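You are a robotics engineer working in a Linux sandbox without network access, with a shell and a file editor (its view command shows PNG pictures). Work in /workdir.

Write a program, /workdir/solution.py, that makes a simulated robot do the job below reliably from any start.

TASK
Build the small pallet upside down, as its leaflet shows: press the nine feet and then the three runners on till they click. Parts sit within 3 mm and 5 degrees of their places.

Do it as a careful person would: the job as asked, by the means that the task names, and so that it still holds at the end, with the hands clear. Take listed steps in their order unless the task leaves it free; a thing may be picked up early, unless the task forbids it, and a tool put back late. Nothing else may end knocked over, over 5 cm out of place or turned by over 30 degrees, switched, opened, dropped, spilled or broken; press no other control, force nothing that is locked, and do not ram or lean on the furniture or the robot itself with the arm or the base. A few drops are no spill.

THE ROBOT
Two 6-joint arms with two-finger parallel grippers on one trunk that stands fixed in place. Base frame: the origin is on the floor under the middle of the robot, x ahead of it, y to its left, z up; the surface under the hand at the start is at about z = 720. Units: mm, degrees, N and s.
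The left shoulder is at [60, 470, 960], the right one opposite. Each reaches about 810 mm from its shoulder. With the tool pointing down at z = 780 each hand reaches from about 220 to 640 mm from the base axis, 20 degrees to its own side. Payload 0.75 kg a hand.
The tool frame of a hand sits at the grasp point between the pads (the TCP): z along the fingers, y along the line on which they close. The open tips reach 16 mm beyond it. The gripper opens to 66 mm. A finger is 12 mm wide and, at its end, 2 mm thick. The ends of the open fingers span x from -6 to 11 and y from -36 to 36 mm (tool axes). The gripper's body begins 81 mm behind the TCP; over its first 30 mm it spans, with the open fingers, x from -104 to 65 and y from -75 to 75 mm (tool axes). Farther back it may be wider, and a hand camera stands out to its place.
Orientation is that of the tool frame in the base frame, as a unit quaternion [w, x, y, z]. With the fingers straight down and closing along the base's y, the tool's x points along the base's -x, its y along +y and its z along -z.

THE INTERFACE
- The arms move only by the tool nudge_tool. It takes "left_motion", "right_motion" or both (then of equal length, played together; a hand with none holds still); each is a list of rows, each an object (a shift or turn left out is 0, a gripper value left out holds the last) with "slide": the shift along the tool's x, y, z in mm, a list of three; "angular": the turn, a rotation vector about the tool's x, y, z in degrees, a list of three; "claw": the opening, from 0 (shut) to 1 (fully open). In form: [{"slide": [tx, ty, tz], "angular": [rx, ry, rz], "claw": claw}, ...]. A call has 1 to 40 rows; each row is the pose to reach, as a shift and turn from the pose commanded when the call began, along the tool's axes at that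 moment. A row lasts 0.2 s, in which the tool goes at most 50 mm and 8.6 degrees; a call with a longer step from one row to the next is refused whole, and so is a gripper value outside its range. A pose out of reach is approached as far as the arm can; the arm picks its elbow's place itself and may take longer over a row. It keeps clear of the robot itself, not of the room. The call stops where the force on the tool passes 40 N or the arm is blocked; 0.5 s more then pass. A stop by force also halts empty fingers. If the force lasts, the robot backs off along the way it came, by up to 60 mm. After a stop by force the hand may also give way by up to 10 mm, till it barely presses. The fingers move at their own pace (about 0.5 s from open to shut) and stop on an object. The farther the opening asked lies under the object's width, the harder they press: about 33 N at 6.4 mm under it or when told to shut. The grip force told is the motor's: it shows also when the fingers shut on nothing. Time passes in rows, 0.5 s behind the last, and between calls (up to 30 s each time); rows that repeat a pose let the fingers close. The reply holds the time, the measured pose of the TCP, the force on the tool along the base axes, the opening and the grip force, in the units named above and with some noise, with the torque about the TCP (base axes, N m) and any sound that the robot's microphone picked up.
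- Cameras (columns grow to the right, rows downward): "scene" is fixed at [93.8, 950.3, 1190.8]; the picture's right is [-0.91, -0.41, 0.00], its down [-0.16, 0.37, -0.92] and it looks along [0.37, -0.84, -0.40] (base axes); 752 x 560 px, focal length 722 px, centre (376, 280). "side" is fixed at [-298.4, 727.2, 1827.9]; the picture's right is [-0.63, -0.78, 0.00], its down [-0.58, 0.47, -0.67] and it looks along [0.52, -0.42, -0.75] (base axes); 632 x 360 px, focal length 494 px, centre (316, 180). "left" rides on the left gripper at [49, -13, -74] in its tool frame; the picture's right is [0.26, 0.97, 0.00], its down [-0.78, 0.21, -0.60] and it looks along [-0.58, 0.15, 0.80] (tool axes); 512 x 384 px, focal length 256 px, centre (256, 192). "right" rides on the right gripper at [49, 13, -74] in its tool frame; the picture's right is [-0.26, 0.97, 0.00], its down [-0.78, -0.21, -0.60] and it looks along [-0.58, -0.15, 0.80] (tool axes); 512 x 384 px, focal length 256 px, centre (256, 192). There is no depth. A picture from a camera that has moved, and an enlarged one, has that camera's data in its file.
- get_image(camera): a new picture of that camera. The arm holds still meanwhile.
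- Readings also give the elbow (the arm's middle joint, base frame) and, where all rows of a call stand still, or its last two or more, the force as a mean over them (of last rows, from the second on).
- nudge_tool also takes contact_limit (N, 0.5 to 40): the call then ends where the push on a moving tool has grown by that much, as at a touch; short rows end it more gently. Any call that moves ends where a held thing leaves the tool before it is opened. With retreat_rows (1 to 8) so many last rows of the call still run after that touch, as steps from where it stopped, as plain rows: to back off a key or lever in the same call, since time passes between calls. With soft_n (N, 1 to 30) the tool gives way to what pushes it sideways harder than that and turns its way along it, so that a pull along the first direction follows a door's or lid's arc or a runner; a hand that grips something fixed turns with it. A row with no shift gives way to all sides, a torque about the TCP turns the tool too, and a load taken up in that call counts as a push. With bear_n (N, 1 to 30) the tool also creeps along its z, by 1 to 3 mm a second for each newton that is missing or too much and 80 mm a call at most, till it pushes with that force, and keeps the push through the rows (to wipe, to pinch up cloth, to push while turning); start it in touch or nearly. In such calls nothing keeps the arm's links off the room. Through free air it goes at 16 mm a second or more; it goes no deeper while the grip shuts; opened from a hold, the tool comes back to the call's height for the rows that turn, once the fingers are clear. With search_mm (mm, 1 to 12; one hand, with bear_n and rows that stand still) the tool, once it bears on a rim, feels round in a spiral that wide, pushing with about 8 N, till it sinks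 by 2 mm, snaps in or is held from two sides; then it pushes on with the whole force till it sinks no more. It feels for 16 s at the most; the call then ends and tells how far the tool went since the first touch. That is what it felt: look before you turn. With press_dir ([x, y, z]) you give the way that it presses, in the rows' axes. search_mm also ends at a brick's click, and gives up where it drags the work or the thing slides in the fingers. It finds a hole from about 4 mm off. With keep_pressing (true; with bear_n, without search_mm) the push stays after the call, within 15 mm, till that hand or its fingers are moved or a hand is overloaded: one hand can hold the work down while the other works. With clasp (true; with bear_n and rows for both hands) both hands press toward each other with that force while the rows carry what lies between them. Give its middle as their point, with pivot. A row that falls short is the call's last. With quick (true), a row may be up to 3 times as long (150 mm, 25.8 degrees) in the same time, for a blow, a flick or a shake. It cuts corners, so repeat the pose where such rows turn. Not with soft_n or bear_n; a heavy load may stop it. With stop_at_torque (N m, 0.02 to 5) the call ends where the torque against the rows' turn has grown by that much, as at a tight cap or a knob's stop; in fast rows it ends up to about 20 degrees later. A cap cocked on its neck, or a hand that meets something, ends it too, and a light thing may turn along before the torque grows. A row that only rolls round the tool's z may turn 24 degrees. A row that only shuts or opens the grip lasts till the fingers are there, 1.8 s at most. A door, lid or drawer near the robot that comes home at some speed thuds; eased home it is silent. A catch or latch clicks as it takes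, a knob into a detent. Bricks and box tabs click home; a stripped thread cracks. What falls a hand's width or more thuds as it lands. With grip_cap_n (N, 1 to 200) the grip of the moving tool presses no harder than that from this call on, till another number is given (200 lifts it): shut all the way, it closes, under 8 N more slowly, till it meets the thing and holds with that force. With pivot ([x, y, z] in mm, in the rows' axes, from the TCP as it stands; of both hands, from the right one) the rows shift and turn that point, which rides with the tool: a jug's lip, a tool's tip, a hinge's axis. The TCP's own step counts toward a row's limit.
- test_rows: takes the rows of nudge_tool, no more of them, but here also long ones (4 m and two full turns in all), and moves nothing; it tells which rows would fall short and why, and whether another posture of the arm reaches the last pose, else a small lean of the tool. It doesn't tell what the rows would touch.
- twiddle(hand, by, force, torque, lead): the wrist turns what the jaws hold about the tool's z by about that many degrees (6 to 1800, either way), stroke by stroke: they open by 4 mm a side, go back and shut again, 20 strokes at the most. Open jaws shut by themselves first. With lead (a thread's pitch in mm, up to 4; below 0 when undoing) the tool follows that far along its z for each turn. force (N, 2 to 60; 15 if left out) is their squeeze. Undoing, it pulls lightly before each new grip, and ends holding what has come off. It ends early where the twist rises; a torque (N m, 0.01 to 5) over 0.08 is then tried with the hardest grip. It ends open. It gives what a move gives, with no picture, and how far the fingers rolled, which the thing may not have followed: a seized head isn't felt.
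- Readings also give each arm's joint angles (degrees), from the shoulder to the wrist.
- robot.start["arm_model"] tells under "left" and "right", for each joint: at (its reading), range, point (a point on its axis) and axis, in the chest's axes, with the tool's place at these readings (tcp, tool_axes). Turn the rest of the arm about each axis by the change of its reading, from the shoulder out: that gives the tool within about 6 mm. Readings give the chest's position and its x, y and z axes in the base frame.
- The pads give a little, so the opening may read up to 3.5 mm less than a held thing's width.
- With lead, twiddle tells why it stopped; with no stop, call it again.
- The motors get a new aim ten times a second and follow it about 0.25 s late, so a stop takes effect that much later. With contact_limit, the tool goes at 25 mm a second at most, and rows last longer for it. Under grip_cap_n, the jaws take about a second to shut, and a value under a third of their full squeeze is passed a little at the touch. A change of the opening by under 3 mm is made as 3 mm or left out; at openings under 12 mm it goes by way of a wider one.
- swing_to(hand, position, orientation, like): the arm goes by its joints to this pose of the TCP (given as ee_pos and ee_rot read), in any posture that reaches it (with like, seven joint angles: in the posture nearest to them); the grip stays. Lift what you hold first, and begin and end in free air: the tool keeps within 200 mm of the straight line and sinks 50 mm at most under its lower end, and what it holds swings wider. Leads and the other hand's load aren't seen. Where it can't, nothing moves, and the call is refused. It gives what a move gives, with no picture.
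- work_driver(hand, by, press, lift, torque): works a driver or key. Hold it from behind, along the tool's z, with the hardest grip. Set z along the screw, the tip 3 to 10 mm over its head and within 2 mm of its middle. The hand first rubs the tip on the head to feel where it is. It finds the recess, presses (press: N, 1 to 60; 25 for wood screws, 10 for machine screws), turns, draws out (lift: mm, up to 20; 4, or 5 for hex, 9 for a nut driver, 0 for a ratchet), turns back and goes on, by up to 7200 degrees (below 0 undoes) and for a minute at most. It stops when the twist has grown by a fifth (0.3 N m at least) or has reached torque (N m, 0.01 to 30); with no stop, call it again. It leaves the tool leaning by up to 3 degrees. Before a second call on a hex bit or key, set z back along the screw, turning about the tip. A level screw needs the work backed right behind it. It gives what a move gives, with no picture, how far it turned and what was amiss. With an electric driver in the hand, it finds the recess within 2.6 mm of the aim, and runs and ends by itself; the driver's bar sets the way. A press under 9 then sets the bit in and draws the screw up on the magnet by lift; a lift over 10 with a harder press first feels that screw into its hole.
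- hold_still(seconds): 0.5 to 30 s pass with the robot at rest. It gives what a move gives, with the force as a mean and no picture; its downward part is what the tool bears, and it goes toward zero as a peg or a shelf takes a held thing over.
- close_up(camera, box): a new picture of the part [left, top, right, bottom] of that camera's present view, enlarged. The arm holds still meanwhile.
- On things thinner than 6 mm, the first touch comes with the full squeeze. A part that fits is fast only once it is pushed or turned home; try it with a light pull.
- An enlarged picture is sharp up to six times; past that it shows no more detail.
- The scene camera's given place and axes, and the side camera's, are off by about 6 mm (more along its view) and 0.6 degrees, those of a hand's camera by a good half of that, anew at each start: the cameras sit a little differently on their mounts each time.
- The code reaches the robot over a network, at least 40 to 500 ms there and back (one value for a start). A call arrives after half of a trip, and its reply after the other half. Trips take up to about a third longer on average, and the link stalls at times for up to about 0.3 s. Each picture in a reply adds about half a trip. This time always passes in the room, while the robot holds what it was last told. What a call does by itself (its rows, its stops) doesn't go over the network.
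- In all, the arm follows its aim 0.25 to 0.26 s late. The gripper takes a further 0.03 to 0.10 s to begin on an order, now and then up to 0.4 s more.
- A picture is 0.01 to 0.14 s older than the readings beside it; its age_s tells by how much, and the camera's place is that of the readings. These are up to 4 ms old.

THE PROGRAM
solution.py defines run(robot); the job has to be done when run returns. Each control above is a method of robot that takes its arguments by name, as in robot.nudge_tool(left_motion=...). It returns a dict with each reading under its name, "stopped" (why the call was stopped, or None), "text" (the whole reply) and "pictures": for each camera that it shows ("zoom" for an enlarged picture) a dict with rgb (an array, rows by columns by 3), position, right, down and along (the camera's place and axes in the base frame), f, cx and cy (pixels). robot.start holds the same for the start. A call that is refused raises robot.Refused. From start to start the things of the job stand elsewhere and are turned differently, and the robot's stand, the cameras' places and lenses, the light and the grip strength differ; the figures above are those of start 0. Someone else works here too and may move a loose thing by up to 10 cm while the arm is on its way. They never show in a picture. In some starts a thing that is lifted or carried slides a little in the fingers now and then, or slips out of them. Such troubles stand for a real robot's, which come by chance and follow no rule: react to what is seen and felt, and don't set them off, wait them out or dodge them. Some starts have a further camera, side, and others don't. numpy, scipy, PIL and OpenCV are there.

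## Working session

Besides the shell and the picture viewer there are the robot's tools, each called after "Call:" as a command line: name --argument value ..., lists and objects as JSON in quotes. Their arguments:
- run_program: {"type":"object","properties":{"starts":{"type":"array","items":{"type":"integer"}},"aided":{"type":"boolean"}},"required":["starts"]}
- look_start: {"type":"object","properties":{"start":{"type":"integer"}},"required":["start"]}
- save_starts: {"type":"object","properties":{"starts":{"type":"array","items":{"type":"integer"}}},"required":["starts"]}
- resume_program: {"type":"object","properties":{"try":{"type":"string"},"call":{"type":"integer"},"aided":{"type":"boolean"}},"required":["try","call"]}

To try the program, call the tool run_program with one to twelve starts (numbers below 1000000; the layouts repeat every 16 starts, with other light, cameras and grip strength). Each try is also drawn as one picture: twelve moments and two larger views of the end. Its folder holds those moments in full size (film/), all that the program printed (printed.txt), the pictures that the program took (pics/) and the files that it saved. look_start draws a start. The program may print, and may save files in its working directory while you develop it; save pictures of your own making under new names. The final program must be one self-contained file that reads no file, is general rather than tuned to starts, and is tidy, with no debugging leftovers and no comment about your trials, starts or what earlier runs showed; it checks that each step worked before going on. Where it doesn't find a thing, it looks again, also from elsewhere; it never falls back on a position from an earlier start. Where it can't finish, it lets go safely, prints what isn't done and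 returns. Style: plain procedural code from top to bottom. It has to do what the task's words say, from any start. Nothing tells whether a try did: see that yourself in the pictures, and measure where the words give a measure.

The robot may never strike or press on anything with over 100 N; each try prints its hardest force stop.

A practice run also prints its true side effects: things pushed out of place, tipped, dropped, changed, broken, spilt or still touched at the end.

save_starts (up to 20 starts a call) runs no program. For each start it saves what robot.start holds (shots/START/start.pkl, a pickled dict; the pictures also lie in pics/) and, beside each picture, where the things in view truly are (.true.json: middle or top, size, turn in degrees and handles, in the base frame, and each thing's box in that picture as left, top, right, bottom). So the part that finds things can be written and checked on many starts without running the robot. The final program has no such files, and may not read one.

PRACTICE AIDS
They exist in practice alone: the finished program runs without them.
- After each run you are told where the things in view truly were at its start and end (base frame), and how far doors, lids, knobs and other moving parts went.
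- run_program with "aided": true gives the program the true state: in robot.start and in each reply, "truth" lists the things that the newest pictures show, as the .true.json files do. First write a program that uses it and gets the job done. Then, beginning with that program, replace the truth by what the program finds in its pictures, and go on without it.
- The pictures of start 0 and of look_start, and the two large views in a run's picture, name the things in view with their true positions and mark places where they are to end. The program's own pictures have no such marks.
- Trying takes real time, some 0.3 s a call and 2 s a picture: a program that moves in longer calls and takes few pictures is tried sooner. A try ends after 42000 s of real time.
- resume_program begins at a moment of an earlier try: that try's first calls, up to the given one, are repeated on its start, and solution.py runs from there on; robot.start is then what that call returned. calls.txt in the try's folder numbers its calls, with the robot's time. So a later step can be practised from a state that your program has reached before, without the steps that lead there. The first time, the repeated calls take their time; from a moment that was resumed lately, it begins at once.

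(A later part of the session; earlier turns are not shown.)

Call:
run_program --starts '[244,245,246,247,248,249,250,251,252,253,254,255]'

```text
start 244: the program ran to its end; ended at 664 s after 417 calls; force stops 0; side effects: none; picture: runs/045_start244/film.png
truly, at the start (base frame, mm): pallet deck middle [446.0, 75.0, 733.0], turned -88.0 degrees; pallet foot middle [342.0, 496.0, 756.0], turned -90.0 degrees; pallet foot middle [342.0, 420.0, 756.0], turned -90.0 degrees; pallet foot middle [342.0, 344.0, 756.0], turned -90.0 degrees; pallet foot middle [430.0, 496.0, 756.0], turned -90.0 degrees; pallet foot middle [430.0, 420.0, 756.0], turned -90.0 degrees; pallet foot middle [430.0, 344.0, 756.0], turned -90.0 degrees; pallet foot middle [518.0, 496.0, 756.0], turned -90.0 degrees; pallet foot middle [518.0, 420.0, 756.0], turned -90.0 degrees; pallet foot middle [628.0, 337.0, 743.0], turned -54.0 degrees; pallet runner middle [448.0, -208.0, 737.0], turned -80.0 degrees; pallet runner middle [462.0, -285.0, 737.0], turned -80.0 degrees; pallet runner middle [476.0, -361.0, 737.0], turned -80.0 degrees; foot tray middle [430.0, 420.0, 725.0], turned -90.0 degrees; runner tray middle [462.0, -285.0, 724.0], turned -80.0 degrees
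truly, at the end (base frame, mm): pallet deck middle [448.0, 74.0, 733.0], turned -88.0 degrees; pallet foot middle [560.0, 246.0, 766.0], turned -177.0 degrees; pallet foot middle [566.0, 78.0, 766.0], turned 163.0 degrees; pallet foot middle [572.0, -89.0, 766.0], turned 165.0 degrees; pallet foot middle [442.0, 242.0, 766.0], turned -128.0 degrees; pallet foot middle [448.0, 74.0, 766.0], turned -167.0 degrees; pallet foot middle [454.0, -93.0, 766.0], turned 112.0 degrees; pallet foot middle [330.0, 70.0, 766.0], turned -158.0 degrees; pallet foot middle [336.0, -97.0, 766.0], turned -177.0 degrees; pallet foot middle [324.0, 238.0, 766.0], turned 116.0 degrees; pallet runner middle [442.0, 242.0, 799.0], turned -88.0 degrees; pallet runner middle [448.0, 74.0, 799.0], turned -88.0 degrees; pallet runner middle [454.0, -93.0, 799.0], turned -88.0 degrees; foot tray middle [430.0, 420.0, 725.0], turned -90.0 degrees; runner tray middle [462.0, -285.0, 724.0], turned -80.0 degrees; left full carton flap middle [534.0, -605.0, 1122.0], turned to 243.0 degrees (shut 0.0, open 190.0)
truly, parts that move: left full carton flap turns from 0 (shut) to 190 (open) degrees: 243 at the start, 243 to 243 on the way, 243 at the end; barcode reader clear key slides from 0 (shut) to 2 (open) mm: -0 at the start, -0 to -0 on the way, -0 at the end
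The pallet is built.

start 245: the program ran to its end; ended at 791 s after 483 calls; force stops 0; side effects: none; picture: runs/045_start245/film.png
truly, at the start (base frame, mm): pallet deck middle [445.0, 80.0, 733.0], turned -90.0 degrees; pallet foot middle [332.0, 511.0, 756.0], turned -91.0 degrees; pallet foot middle [330.0, 435.0, 756.0], turned -91.0 degrees; pallet foot middle [328.0, 359.0, 756.0], turned -91.0 degrees; pallet foot middle [420.0, 509.0, 756.0], turned -91.0 degrees; pallet foot middle [418.0, 433.0, 756.0], turned -91.0 degrees; pallet foot middle [416.0, 357.0, 756.0], turned -91.0 degrees; pallet foot middle [516.0, 476.0, 747.0], turned -101.0 degrees; pallet foot middle [506.0, 431.0, 756.0], turned -91.0 degrees; pallet foot middle [600.0, 363.0, 743.0], turned -63.0 degrees; pallet runner middle [425.0, -202.0, 737.0], turned -91.0 degrees; pallet runner middle [423.0, -280.0, 737.0], turned -91.0 degrees; pallet runner middle [421.0, -358.0, 737.0], turned -91.0 degrees; foot tray middle [418.0, 433.0, 725.0], turned -91.0 degrees; runner tray middle [423.0, -280.0, 724.0], turned -91.0 degrees; barcode reader clear key middle [316.0, 738.0, 763.0], slid to -0.0 (shut 0.0, open 2.0)
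truly, at the end (base frame, mm): pallet deck middle [446.0, 80.0, 733.0], turned -90.0 degrees; pallet foot middle [564.0, 249.0, 766.0], turned 170.0 degrees; pallet foot middle [564.0, 81.0, 766.0], turned 150.0 degrees; pallet foot middle [564.0, -87.0, 766.0], turned 161.0 degrees; pallet foot middle [328.0, -88.0, 766.0], turned -124.0 degrees; pallet foot middle [446.0, 80.0, 766.0], turned -160.0 degrees; pallet foot middle [446.0, -88.0, 766.0], turned 110.0 degrees; pallet foot middle [328.0, 80.0, 766.0], turned 150.0 degrees; pallet foot middle [446.0, 248.0, 766.0], turned 170.0 degrees; pallet foot middle [328.0, 248.0, 766.0], turned -85.0 degrees; pallet runner middle [446.0, 248.0, 799.0], turned -90.0 degrees; pallet runner middle [446.0, 80.0, 799.0], turned -90.0 degrees; pallet runner middle [446.0, -88.0, 799.0], turned -90.0 degrees; foot tray middle [418.0, 433.0, 725.0], turned -91.0 degrees; runner tray middle [423.0, -280.0, 724.0], turned -91.0 degrees; left full carton flap middle [534.0, -605.0, 1122.0], turned to 243.0 degrees (shut 0.0, open 190.0)
truly, parts that move: barcode reader clear key slides from 0 (shut) to 2 (open) mm: -0 at the start, -0 to -0 on the way, -0 at the end; left full carton flap turns from 0 (shut) to 190 (open) degrees: 243 at the start, 243 to 243 on the way, 243 at the end
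trying again: a part has moved
The pallet is built.

start 246: the program ran to its end; ended at 742 s after 451 calls; force stops 0; side effects: none; picture: runs/045_start246/film.png
truly, at the start (base frame, mm): pallet deck middle [476.0, 26.0, 733.0], turned -93.0 degrees; pallet foot middle [358.0, 459.0, 756.0], turned -94.0 degrees; pallet foot middle [354.0, 383.0, 756.0], turned -94.0 degrees; pallet foot middle [349.0, 307.0, 756.0], turned -94.0 degrees; pallet foot middle [446.0, 454.0, 756.0], turned -94.0 degrees; pallet foot middle [441.0, 378.0, 756.0], turned -94.0 degrees; pallet foot middle [437.0, 302.0, 756.0], turned -94.0 degrees; pallet foot middle [534.0, 448.0, 756.0], turned -94.0 degrees; pallet foot middle [529.0, 372.0, 756.0], turned -94.0 degrees; pallet foot middle [650.0, 332.0, 743.0], turned -21.0 degrees; pallet runner middle [426.0, -256.0, 737.0], turned -89.0 degrees; pallet runner middle [428.0, -334.0, 737.0], turned -89.0 degrees; pallet runner middle [430.0, -411.0, 737.0], turned -89.0 degrees; foot tray middle [441.0, 378.0, 725.0], turned -94.0 degrees; runner tray middle [428.0, -334.0, 724.0], turned -89.0 degrees; pallet leaflet middle [750.0, 60.0, 853.0], turned -90.0 degrees
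truly, at the end (base frame, mm): pallet deck middle [479.0, 25.0, 733.0], turned -93.0 degrees; pallet foot middle [606.0, 187.0, 766.0], turned -176.0 degrees; pallet foot middle [597.0, 19.0, 766.0], turned 137.0 degrees; pallet foot middle [589.0, -149.0, 766.0], turned 171.0 degrees; pallet foot middle [488.0, 193.0, 766.0], turned -126.0 degrees; pallet foot middle [479.0, 25.0, 766.0], turned -166.0 degrees; pallet foot middle [471.0, -143.0, 766.0], turned -108.0 degrees; pallet foot middle [362.0, 31.0, 766.0], turned -147.0 degrees; pallet foot middle [353.0, -137.0, 766.0], turned 125.0 degrees; pallet foot middle [370.0, 199.0, 766.0], turned 125.0 degrees; pallet runner middle [488.0, 193.0, 799.0], turned -93.0 degrees; pallet runner middle [479.0, 25.0, 799.0], turned 87.0 degrees; pallet runner middle [471.0, -143.0, 799.0], turned -93.0 degrees; runner tray middle [428.0, -333.0, 724.0], turned -89.0 degrees; foot tray middle [441.0, 378.0, 725.0], turned -94.0 degrees; barcode reader clear key middle [316.0, 688.0, 763.0], slid to -0.0 (shut 0.0, open 2.0)
truly, parts that move: barcode reader clear key slides from 0 (shut) to 2 (open) mm: -0 at the start, -0 to -0 on the way, -0 at the end; left full carton flap turns from 0 (shut) to 190 (open) degrees: 243 at the start, 243 to 243 on the way, 243 at the end
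trying again: a part slipped from the left hand
The pallet is built.

start 247: the program ran to its end; ended at 851 s after 530 calls; force stops 0; side effects: none; picture: runs/045_start247/film.png
truly, at the start (base frame, mm): pallet deck middle [489.0, 76.0, 733.0], turned -92.0 degrees; pallet foot middle [392.0, 496.0, 756.0], turned -90.0 degrees; pallet foot middle [392.0, 420.0, 756.0], turned -90.0 degrees; pallet foot middle [392.0, 344.0, 756.0], turned -90.0 degrees; pallet foot middle [309.0, 534.0, 743.0], turned 152.0 degrees; pallet foot middle [480.0, 420.0, 756.0], turned -90.0 degrees; pallet foot middle [480.0, 344.0, 756.0], turned -90.0 degrees; pallet foot middle [568.0, 496.0, 756.0], turned -90.0 degrees; pallet foot middle [568.0, 420.0, 756.0], turned -90.0 degrees; pallet foot middle [650.0, 377.0, 743.0], turned -91.0 degrees; pallet runner middle [487.0, -200.0, 737.0], turned -88.0 degrees; pallet runner middle [490.0, -278.0, 737.0], turned -88.0 degrees; pallet runner middle [492.0, -356.0, 737.0], turned -88.0 degrees; foot tray middle [480.0, 420.0, 725.0], turned -90.0 degrees; pallet leaflet middle [801.0, 126.0, 853.0], turned -88.0 degrees
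truly, at the end (base frame, mm): pallet deck middle [490.0, 75.0, 733.0], turned -92.0 degrees; pallet foot middle [614.0, 238.0, 766.0], turned -123.0 degrees; pallet foot middle [608.0, 70.0, 766.0], turned 129.0 degrees; pallet foot middle [601.0, -97.0, 766.0], turned -115.0 degrees; pallet foot middle [366.0, -89.0, 766.0], turned 47.0 degrees; pallet foot middle [483.0, -93.0, 766.0], turned -145.0 degrees; pallet foot middle [372.0, 79.0, 766.0], turned -95.0 degrees; pallet foot middle [496.0, 243.0, 766.0], turned -123.0 degrees; pallet foot middle [490.0, 75.0, 766.0], turned -93.0 degrees; pallet foot middle [378.0, 247.0, 766.0], turned -30.0 degrees; pallet runner middle [496.0, 243.0, 799.0], turned -92.0 degrees; pallet runner middle [490.0, 75.0, 799.0], turned -92.0 degrees; pallet runner middle [483.0, -93.0, 799.0], turned -92.0 degrees; foot tray middle [480.0, 420.0, 725.0], turned -90.0 degrees; runner tray middle [490.0, -278.0, 724.0], turned -88.0 degrees; left full carton flap middle [584.0, -605.0, 1122.0], turned to 243.0 degrees (shut 0.0, open 190.0)
truly, parts that move: left full carton flap turns from 0 (shut) to 190 (open) degrees: 243 at the start, 243 to 243 on the way, 243 at the end; barcode reader clear key slides from 0 (shut) to 2 (open) mm: -0 at the start, -0 to -0 on the way, -0 at the end
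trying again: a part has moved
The pallet is built.

start 248: the program ran to its end; ended at 700 s after 407 calls; force stops 0; side effects: none; picture: runs/045_start248/film.png
truly, at the start (base frame, mm): pallet deck middle [445.0, 80.0, 733.0], turned -90.0 degrees; pallet foot middle [378.0, 512.0, 756.0], turned -96.0 degrees; pallet foot middle [369.0, 436.0, 756.0], turned -96.0 degrees; pallet foot middle [361.0, 361.0, 756.0], turned -96.0 degrees; pallet foot middle [465.0, 502.0, 756.0], turned -96.0 degrees; pallet foot middle [457.0, 427.0, 756.0], turned -96.0 degrees; pallet foot middle [448.0, 351.0, 756.0], turned -96.0 degrees; pallet foot middle [552.0, 492.0, 756.0], turned -96.0 degrees; pallet foot middle [544.0, 417.0, 756.0], turned -96.0 degrees; pallet foot middle [535.0, 341.0, 756.0], turned -96.0 degrees; pallet runner middle [443.0, -187.0, 737.0], turned -88.0 degrees; pallet runner middle [446.0, -265.0, 737.0], turned -88.0 degrees; pallet runner middle [449.0, -343.0, 737.0], turned -88.0 degrees; foot tray middle [457.0, 427.0, 725.0], turned -96.0 degrees; runner tray middle [446.0, -265.0, 724.0], turned -88.0 degrees
truly, at the end (base frame, mm): pallet deck middle [447.0, 78.0, 733.0], turned -90.0 degrees; pallet foot middle [565.0, 246.0, 766.0], turned -126.0 degrees; pallet foot middle [565.0, 78.0, 766.0], turned 175.0 degrees; pallet foot middle [565.0, -90.0, 766.0], turned 165.0 degrees; pallet foot middle [447.0, 246.0, 766.0], turned -136.0 degrees; pallet foot middle [447.0, 78.0, 766.0], turned -166.0 degrees; pallet foot middle [447.0, -90.0, 766.0], turned 113.0 degrees; pallet foot middle [329.0, 246.0, 766.0], turned -136.0 degrees; pallet foot middle [329.0, 78.0, 766.0], turned -176.0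 degrees; pallet foot middle [329.0, -90.0, 766.0], turned -176.0 degrees; pallet runner middle [447.0, 246.0, 799.0], turned -90.0 degrees; pallet runner middle [447.0, 78.0, 799.0], turned -90.0 degrees; pallet runner middle [447.0, -90.0, 799.0], turned -90.0 degrees; foot tray middle [457.0, 426.0, 725.0], turned -96.0 degrees; runner tray middle [446.0, -265.0, 724.0], turned -88.0 degrees; left full carton flap middle [534.0, -605.0, 1122.0], turned to 243.0 degrees (shut 0.0, open 190.0)
truly, parts that move: left full carton flap turns from 0 (shut) to 190 (open) degrees: 243 at the start, 243 to 243 on the way, 243 at the end; barcode reader clear key slides from 0 (shut) to 2 (open) mm: -0 at the start, -0 to -0 on the way, -0 at the end; barcode reader power key slides from 0 (shut) to 2 (open) mm: -0 at the start, -0 to -0 on the way, -0 at the end
trying again: a part has moved
The pallet is built.

start 249: the program ran to its end; ended at 673 s after 420 calls; force stops 0; side effects: none; picture: runs/045_start249/film.png
truly, at the start (base frame, mm): pallet deck middle [482.0, 125.0, 733.0], turned -89.0 degrees; pallet foot middle [392.0, 546.0, 756.0], turned -90.0 degrees; pallet foot middle [392.0, 470.0, 756.0], turned -90.0 degrees; pallet foot middle [392.0, 394.0, 756.0], turned -90.0 degrees; pallet foot middle [480.0, 546.0, 756.0], turned -90.0 degrees; pallet foot middle [480.0, 470.0, 756.0], turned -90.0 degrees; pallet foot middle [480.0, 394.0, 756.0], turned -90.0 degrees; pallet foot middle [568.0, 546.0, 756.0], turned -90.0 degrees; pallet foot middle [568.0, 470.0, 756.0], turned -90.0 degrees; pallet foot middle [658.0, 453.0, 743.0], turned 137.0 degrees; pallet runner middle [459.0, -148.0, 737.0], turned -86.0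 degrees; pallet runner middle [465.0, -226.0, 737.0], turned -86.0 degrees; pallet runner middle [471.0, -304.0, 737.0], turned -86.0 degrees; foot tray middle [480.0, 470.0, 725.0], turned -90.0 degrees; runner tray middle [465.0, -226.0, 724.0], turned -86.0 degrees
truly, at the end (base frame, mm): pallet deck middle [483.0, 125.0, 733.0], turned -89.0 degrees; pallet foot middle [599.0, 295.0, 766.0], turned -119.0 degrees; pallet foot middle [601.0, 127.0, 766.0], turned -179.0 degrees; pallet foot middle [603.0, -41.0, 766.0], turned -78.0 degrees; pallet foot middle [481.0, 293.0, 766.0], turned -119.0 degrees; pallet foot middle [483.0, 125.0, 766.0], turned -169.0 degrees; pallet foot middle [485.0, -43.0, 766.0], turned 151.0 degrees; pallet foot middle [365.0, 124.0, 766.0], turned -149.0 degrees; pallet foot middle [367.0, -44.0, 766.0], turned 171.0 degrees; pallet foot middle [363.0, 292.0, 766.0], turned -71.0 degrees; pallet runner middle [481.0, 293.0, 799.0], turned -89.0 degrees; pallet runner middle [483.0, 125.0, 799.0], turned -89.0 degrees; pallet runner middle [485.0, -43.0, 799.0], turned -89.0 degrees; foot tray middle [480.0, 470.0, 725.0], turned -90.0 degrees; left full carton flap middle [584.0, -555.0, 1122.0], turned to 243.0 degrees (shut 0.0, open 190.0); runner tray middle [465.0, -226.0, 724.0], turned -86.0 degrees
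truly, parts that move: left full carton flap turns from 0 (shut) to 190 (open) degrees: 243 at the start, 243 to 243 on the way, 243 at the end; barcode reader clear key slides from 0 (shut) to 2 (open) mm: -0 at the start, -0 to -0 on the way, -0 at the end; near full carton flap turns from 0 (shut) to 190 (open) degrees: 267 at the start, 267 to 267 on the way, 267 at the end
The pallet is built.

start 250: the program ran to its end; ended at 751 s after 474 calls; force stops 0; side effects: none; picture: runs/045_start250/film.png
truly, at the start (base frame, mm): pallet deck middle [514.0, -26.0, 733.0], turned -91.0 degrees; pallet foot middle [442.0, 396.0, 756.0], turned -90.0 degrees; pallet foot middle [442.0, 320.0, 756.0], turned -90.0 degrees; pallet foot middle [442.0, 244.0, 756.0], turned -90.0 degrees; pallet foot middle [530.0, 396.0, 756.0], turned -90.0 degrees; pallet foot middle [530.0, 320.0, 756.0], turned -90.0 degrees; pallet foot middle [530.0, 244.0, 756.0], turned -90.0 degrees; pallet foot middle [618.0, 396.0, 756.0], turned -90.0 degrees; pallet foot middle [618.0, 320.0, 756.0], turned -90.0 degrees; pallet foot middle [727.0, 358.0, 743.0], turned 142.0 degrees; pallet runner middle [556.0, -318.0, 737.0], turned -101.0 degrees; pallet runner middle [541.0, -394.0, 737.0], turned -101.0 degrees; pallet runner middle [526.0, -471.0, 737.0], turned -101.0 degrees; foot tray middle [530.0, 320.0, 725.0], turned -90.0 degrees; runner tray middle [541.0, -394.0, 724.0], turned -101.0 degrees
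truly, at the end (base frame, mm): pallet deck middle [516.0, -26.0, 733.0], turned -91.0 degrees; pallet foot middle [638.0, 140.0, 766.0], turned 154.0 degrees; pallet foot middle [634.0, -28.0, 766.0], turned -122.0 degrees; pallet foot middle [631.0, -196.0, 766.0], turned -111.0 degrees; pallet foot middle [520.0, 142.0, 766.0], turned -111.0 degrees; pallet foot middle [516.0, -26.0, 766.0], turned -170.0 degrees; pallet foot middle [513.0, -194.0, 766.0], turned -111.0 degrees; pallet foot middle [398.0, -23.0, 766.0], turned -131.0 degrees; pallet foot middle [395.0, -191.0, 766.0], turned -61.0 degrees; pallet foot middle [402.0, 145.0, 766.0], turned 28.0 degrees; pallet runner middle [520.0, 142.0, 799.0], turned -91.0 degrees; pallet runner middle [516.0, -26.0, 799.0], turned -91.0 degrees; pallet runner middle [513.0, -194.0, 799.0], turned -91.0 degrees; runner tray middle [541.0, -395.0, 724.0], turned -101.0 degrees; foot tray middle [530.0, 320.0, 725.0], turned -90.0 degrees; barcode reader middle [440.0, 640.0, 742.0], turned -30.0 degrees
truly, parts that move: barcode reader clear key slides from 0 (shut) to 2 (open) mm: -0 at the start, -0 to -0 on the way, -0 at the end
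The pallet is built.

start 251: the program ran to its end; ended at 788 s after 486 calls; force stops 0; side effects: none; picture: runs/045_start251/film.png
truly, at the start (base frame, mm): pallet deck middle [466.0, -23.0, 733.0], turned -89.0 degrees; pallet foot middle [382.0, 402.0, 756.0], turned -90.0 degrees; pallet foot middle [383.0, 326.0, 756.0], turned -90.0 degrees; pallet foot middle [383.0, 250.0, 756.0], turned -90.0 degrees; pallet foot middle [470.0, 402.0, 756.0], turned -90.0 degrees; pallet foot middle [471.0, 326.0, 756.0], turned -90.0 degrees; pallet foot middle [471.0, 250.0, 756.0], turned -90.0 degrees; pallet foot middle [577.0, 410.0, 747.0], turned -171.0 degrees; pallet foot middle [559.0, 327.0, 756.0], turned -90.0 degrees; pallet foot middle [643.0, 307.0, 743.0], turned 134.0 degrees; pallet runner middle [507.0, -295.0, 737.0], turned -82.0 degrees; pallet runner middle [518.0, -373.0, 737.0], turned -82.0 degrees; pallet runner middle [528.0, -450.0, 737.0], turned -82.0 degrees; foot tray middle [471.0, 326.0, 725.0], turned -90.0 degrees; runner tray middle [518.0, -373.0, 724.0], turned -82.0 degrees
truly, at the end (base frame, mm): pallet deck middle [470.0, -21.0, 733.0], turned -89.0 degrees; pallet foot middle [585.0, 149.0, 766.0], turned -49.0 degrees; pallet foot middle [588.0, -19.0, 766.0], turned -99.0 degrees; pallet foot middle [592.0, -187.0, 766.0], turned -119.0 degrees; pallet foot middle [467.0, 147.0, 766.0], turned -120.0 degrees; pallet foot middle [470.0, -21.0, 766.0], turned -79.0 degrees; pallet foot middle [474.0, -189.0, 766.0], turned -110.0 degrees; pallet foot middle [352.0, -23.0, 766.0], turned 10.0 degrees; pallet foot middle [356.0, -191.0, 766.0], turned -130.0 degrees; pallet foot middle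 [349.0, 145.0, 766.0], turned 11.0 degrees; pallet runner middle [467.0, 147.0, 799.0], turned -89.0 degrees; pallet runner middle [470.0, -21.0, 799.0], turned -89.0 degrees; pallet runner middle [474.0, -189.0, 799.0], turned -89.0 degrees; foot tray middle [471.0, 326.0, 725.0], turned -90.0 degrees; runner tray middle [518.0, -370.0, 724.0], turned -82.0 degrees; barcode reader middle [390.0, 640.0, 742.0], turned -30.0 degrees
truly, parts that move: left full carton flap turns from 0 (shut) to 190 (open) degrees: 243 at the start, 243 to 243 on the way, 243 at the end; barcode reader clear key slides from 0 (shut) to 2 (open) mm: -0 at the start, -0 to -0 on the way, -0 at the end
trying again: the grip missed a part
The pallet is built.

start 252: the program ran to its end; ended at 914 s after 545 calls; force stops 0; side effects: none; picture: runs/045_start252/film.png
truly, at the start (base frame, mm): pallet deck middle [492.0, -32.0, 733.0], turned -90.0 degrees; pallet foot middle [392.0, 396.0, 756.0], turned -90.0 degrees; pallet foot middle [392.0, 320.0, 756.0], turned -90.0 degrees; pallet foot middle [392.0, 244.0, 756.0], turned -90.0 degrees; pallet foot middle [480.0, 396.0, 756.0], turned -90.0 degrees; pallet foot middle [480.0, 320.0, 756.0], turned -90.0 degrees; pallet foot middle [480.0, 244.0, 756.0], turned -90.0 degrees; pallet foot middle [568.0, 396.0, 756.0], turned -90.0 degrees; pallet foot middle [565.0, 334.0, 747.0], turned 131.0 degrees; pallet foot middle [698.0, 191.0, 743.0], turned 120.0 degrees; pallet runner middle [458.0, -303.0, 737.0], turned -90.0 degrees; pallet runner middle [458.0, -381.0, 737.0], turned -90.0 degrees; pallet runner middle [458.0, -459.0, 737.0], turned -90.0 degrees; foot tray middle [480.0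, 320.0, 725.0], turned -90.0 degrees
truly, at the end (base frame, mm): pallet deck middle [495.0, -31.0, 733.0], turned -90.0 degrees; pallet foot middle [612.0, 138.0, 766.0], turned 160.0 degrees; pallet foot middle [613.0, -30.0, 766.0], turned -128.0 degrees; pallet foot middle [614.0, -198.0, 766.0], turned -109.0 degrees; pallet foot middle [494.0, 137.0, 766.0], turned -119.0 degrees; pallet foot middle [495.0, -31.0, 766.0], turned 174.0 degrees; pallet foot middle [496.0, -199.0, 766.0], turned -108.0 degrees; pallet foot middle [378.0, -199.0, 766.0], turned -107.0 degrees; pallet foot middle [377.0, -31.0, 766.0], turned 166.0 degrees; pallet foot middle [376.0, 137.0, 766.0], turned 30.0 degrees; pallet runner middle [494.0, 137.0, 799.0], turned 90.0 degrees; pallet runner middle [495.0, -31.0, 799.0], turned -90.0 degrees; pallet runner middle [496.0, -199.0, 799.0], turned -90.0 degrees; runner tray middle [458.0, -380.0, 724.0], turned -90.0 degrees; foot tray middle [480.0, 320.0, 725.0], turned -90.0 degrees; barcode reader clear key middle [366.0, 638.0, 763.0], slid to -0.0 (shut 0.0, open 2.0)
truly, parts that move: left full carton flap turns from 0 (shut) to 190 (open) degrees: 243 at the start, 243 to 243 on the way, 243 at the end; barcode reader clear key slides from 0 (shut) to 2 (open) mm: -0 at the start, -0 to -0 on the way, -0 at the end; barcode reader power key slides from 0 (shut) to 2 (open) mm: -0 at the start, -0 to -0 on the way, -0 at the end
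trying again: a part has turned in the fingers
trying again: a part has been put back
The pallet is built.

start 253: the program ran to its end; ended at 615 s after 387 calls; force stops 0; side effects: none; picture: runs/045_start253/film.png
truly, at the start (base frame, mm): pallet deck middle [452.0, 77.0, 733.0], turned -89.0 degrees; pallet foot middle [342.0, 496.0, 756.0], turned -90.0 degrees; pallet foot middle [342.0, 420.0, 756.0], turned -90.0 degrees; pallet foot middle [342.0, 344.0, 756.0], turned -90.0 degrees; pallet foot middle [430.0, 496.0, 756.0], turned -90.0 degrees; pallet foot middle [430.0, 420.0, 756.0], turned -90.0 degrees; pallet foot middle [430.0, 344.0, 756.0], turned -90.0 degrees; pallet foot middle [518.0, 496.0, 756.0], turned -90.0 degrees; pallet foot middle [518.0, 420.0, 756.0], turned -90.0 degrees; pallet foot middle [518.0, 344.0, 756.0], turned -90.0 degrees; pallet runner middle [470.0, -214.0, 737.0], turned -103.0 degrees; pallet runner middle [453.0, -290.0, 737.0], turned -103.0 degrees; pallet runner middle [435.0, -366.0, 737.0], turned -103.0 degrees; foot tray middle [430.0, 420.0, 725.0], turned -90.0 degrees; runner tray middle [453.0, -290.0, 724.0], turned -103.0 degrees; barcode reader clear key middle [316.0, 738.0, 763.0], slid to -0.0 (shut 0.0, open 2.0)
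truly, at the end (base frame, mm): pallet deck middle [455.0, 76.0, 733.0], turned -89.0 degrees; pallet foot middle [570.0, 246.0, 766.0], turned -49.0 degrees; pallet foot middle [573.0, 78.0, 766.0], turned 161.0 degrees; pallet foot middle [576.0, -90.0, 766.0], turned 152.0 degrees; pallet foot middle [452.0, 244.0, 766.0], turned -119.0 degrees; pallet foot middle [455.0, 76.0, 766.0], turned -89.0 degrees; pallet foot middle [458.0, -92.0, 766.0], turned 110.0 degrees; pallet foot middle [334.0, 241.0, 766.0], turned -129.0 degrees; pallet foot middle [337.0, 74.0, 766.0], turned -99.0 degrees; pallet foot middle [340.0, -94.0, 766.0], turned -99.0 degrees; pallet runner middle [452.0, 244.0, 799.0], turned -89.0 degrees; pallet runner middle [455.0, 76.0, 799.0], turned -89.0 degrees; pallet runner middle [458.0, -92.0, 799.0], turned -89.0 degrees; foot tray middle [430.0, 420.0, 725.0], turned -90.0 degrees; runner tray middle [453.0, -290.0, 724.0], turned -103.0 degrees; left full carton flap middle [534.0, -605.0, 1122.0], turned to 243.0 degrees (shut 0.0, open 190.0)
truly, parts that move: barcode reader clear key slides from 0 (shut) to 2 (open) mm: -0 at the start, -0 to -0 on the way, -0 at the end; left full carton flap turns from 0 (shut) to 190 (open) degrees: 243 at the start, 243 to 243 on the way, 243 at the end
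The pallet is built.

start 254: the program ran to its end; ended at 739 s after 432 calls; force stops 0; side effects: none; picture: runs/045_start254/film.png
truly, at the start (base frame, mm): pallet deck middle [445.0, 80.0, 733.0], turned -90.0 degrees; pallet foot middle [341.0, 500.0, 756.0], turned -93.0 degrees; pallet foot middle [338.0, 424.0, 756.0], turned -93.0 degrees; pallet foot middle [334.0, 348.0, 756.0], turned -93.0 degrees; pallet foot middle [429.0, 496.0, 756.0], turned -93.0 degrees; pallet foot middle [426.0, 420.0, 756.0], turned -93.0 degrees; pallet foot middle [422.0, 344.0, 756.0], turned -93.0 degrees; pallet foot middle [517.0, 492.0, 756.0], turned -93.0 degrees; pallet foot middle [514.0, 416.0, 756.0], turned -93.0 degrees; pallet foot middle [607.0, 381.0, 743.0], turned 49.0 degrees; pallet runner middle [408.0, -178.0, 737.0], turned -90.0 degrees; pallet runner middle [408.0, -256.0, 737.0], turned -90.0 degrees; pallet runner middle [408.0, -334.0, 737.0], turned -90.0 degrees; foot tray middle [426.0, 420.0, 725.0], turned -93.0 degrees; runner tray middle [408.0, -256.0, 724.0], turned -90.0 degrees; barcode reader clear key middle [316.0, 738.0, 763.0], slid to -0.0 (shut 0.0, open 2.0)
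truly, at the end (base frame, mm): pallet deck middle [442.0, 82.0, 733.0], turned -90.0 degrees; pallet foot middle [560.0, 250.0, 766.0], turned -44.0 degrees; pallet foot middle [560.0, 82.0, 766.0], turned -34.0 degrees; pallet foot middle [559.0, -86.0, 766.0], turned -75.0 degrees; pallet foot middle [442.0, 250.0, 766.0], turned -125.0 degrees; pallet foot middle [442.0, 82.0, 766.0], turned -95.0 degrees; pallet foot middle [441.0, -86.0, 766.0], turned 106.0 degrees; pallet foot middle [324.0, 83.0, 766.0], turned -154.0 degrees; pallet foot middle [323.0, -85.0, 766.0], turned 166.0 degrees; pallet foot middle [324.0, 251.0, 766.0], turned -136.0 degrees; pallet runner middle [442.0, 250.0, 799.0], turned -90.0 degrees; pallet runner middle [442.0, 82.0, 799.0], turned -90.0 degrees; pallet runner middle [441.0, -86.0, 799.0], turned -90.0 degrees; foot tray middle [426.0, 420.0, 725.0], turned -93.0 degrees; runner tray middle [408.0, -256.0, 724.0], turned -90.0 degrees; left full carton flap middle [534.0, -605.0, 1122.0], turned to 243.0 degrees (shut 0.0, open 190.0)
truly, parts that move: barcode reader clear key slides from 0 (shut) to 2 (open) mm: -0 at the start, -0 to -0 on the way, -0 at the end; left full carton flap turns from 0 (shut) to 190 (open) degrees: 243 at the start, 243 to 243 on the way, 243 at the end
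The pallet is built.

start 255: the program ran to its end; ended at 826 s after 517 calls; force stops 0; side effects: none; picture: runs/045_start255/film.png
truly, at the start (base frame, mm): pallet deck middle [497.0, 80.0, 733.0], turned -90.0 degrees; pallet foot middle [395.0, 486.0, 756.0], turned -90.0 degrees; pallet foot middle [396.0, 410.0, 756.0], turned -90.0 degrees; pallet foot middle [396.0, 334.0, 756.0], turned -90.0 degrees; pallet foot middle [483.0, 486.0, 756.0], turned -90.0 degrees; pallet foot middle [484.0, 410.0, 756.0], turned -90.0 degrees; pallet foot middle [484.0, 334.0, 756.0], turned -90.0 degrees; pallet foot middle [591.0, 487.0, 749.0], turned -64.0 degrees; pallet foot middle [572.0, 410.0, 756.0], turned -90.0 degrees; pallet foot middle [655.0, 354.0, 743.0], turned 58.0 degrees; pallet runner middle [468.0, -211.0, 737.0], turned -89.0 degrees; pallet runner middle [469.0, -289.0, 737.0], turned -89.0 degrees; pallet runner middle [470.0, -367.0, 737.0], turned -89.0 degrees; foot tray middle [484.0, 410.0, 725.0], turned -90.0 degrees; runner tray middle [469.0, -289.0, 724.0], turned -89.0 degrees
truly, at the end (base frame, mm): pallet deck middle [496.0, 81.0, 733.0], turned -89.0 degrees; pallet foot middle [612.0, 251.0, 766.0], turned -119.0 degrees; pallet foot middle [614.0, 83.0, 766.0], turned 141.0 degrees; pallet foot middle [616.0, -85.0, 766.0], turned -108.0 degrees; pallet foot middle [494.0, 249.0, 766.0], turned -119.0 degrees; pallet foot middle [496.0, 81.0, 766.0], turned -78.0 degrees; pallet foot middle [498.0, -87.0, 766.0], turned -97.0 degrees; pallet foot middle [378.0, 80.0, 766.0], turned -91.0 degrees; pallet foot middle [380.0, -88.0, 766.0], turned -168.0 degrees; pallet foot middle [376.0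, 248.0, 766.0], turned -78.0 degrees; pallet runner middle [494.0, 249.0, 799.0], turned -89.0 degrees; pallet runner middle [496.0, 81.0, 799.0], turned -89.0 degrees; pallet runner middle [498.0, -87.0, 799.0], turned -89.0 degrees; foot tray middle [484.0, 410.0, 725.0], turned -90.0 degrees; runner tray middle [469.0, -289.0, 724.0], turned -89.0 degrees; left full carton flap middle [584.0, -605.0, 1122.0], turned to 243.0 degrees (shut 0.0, open 190.0)
truly, parts that move: left full carton flap turns from 0 (shut) to 190 (open) degrees: 243 at the start, 243 to 243 on the way, 243 at the end; barcode reader clear key slides from 0 (shut) to 2 (open) mm: -0 at the start, -0 to -0 on the way, -0 at the end
trying again: a part slipped from the right hand
The pallet is built.
```

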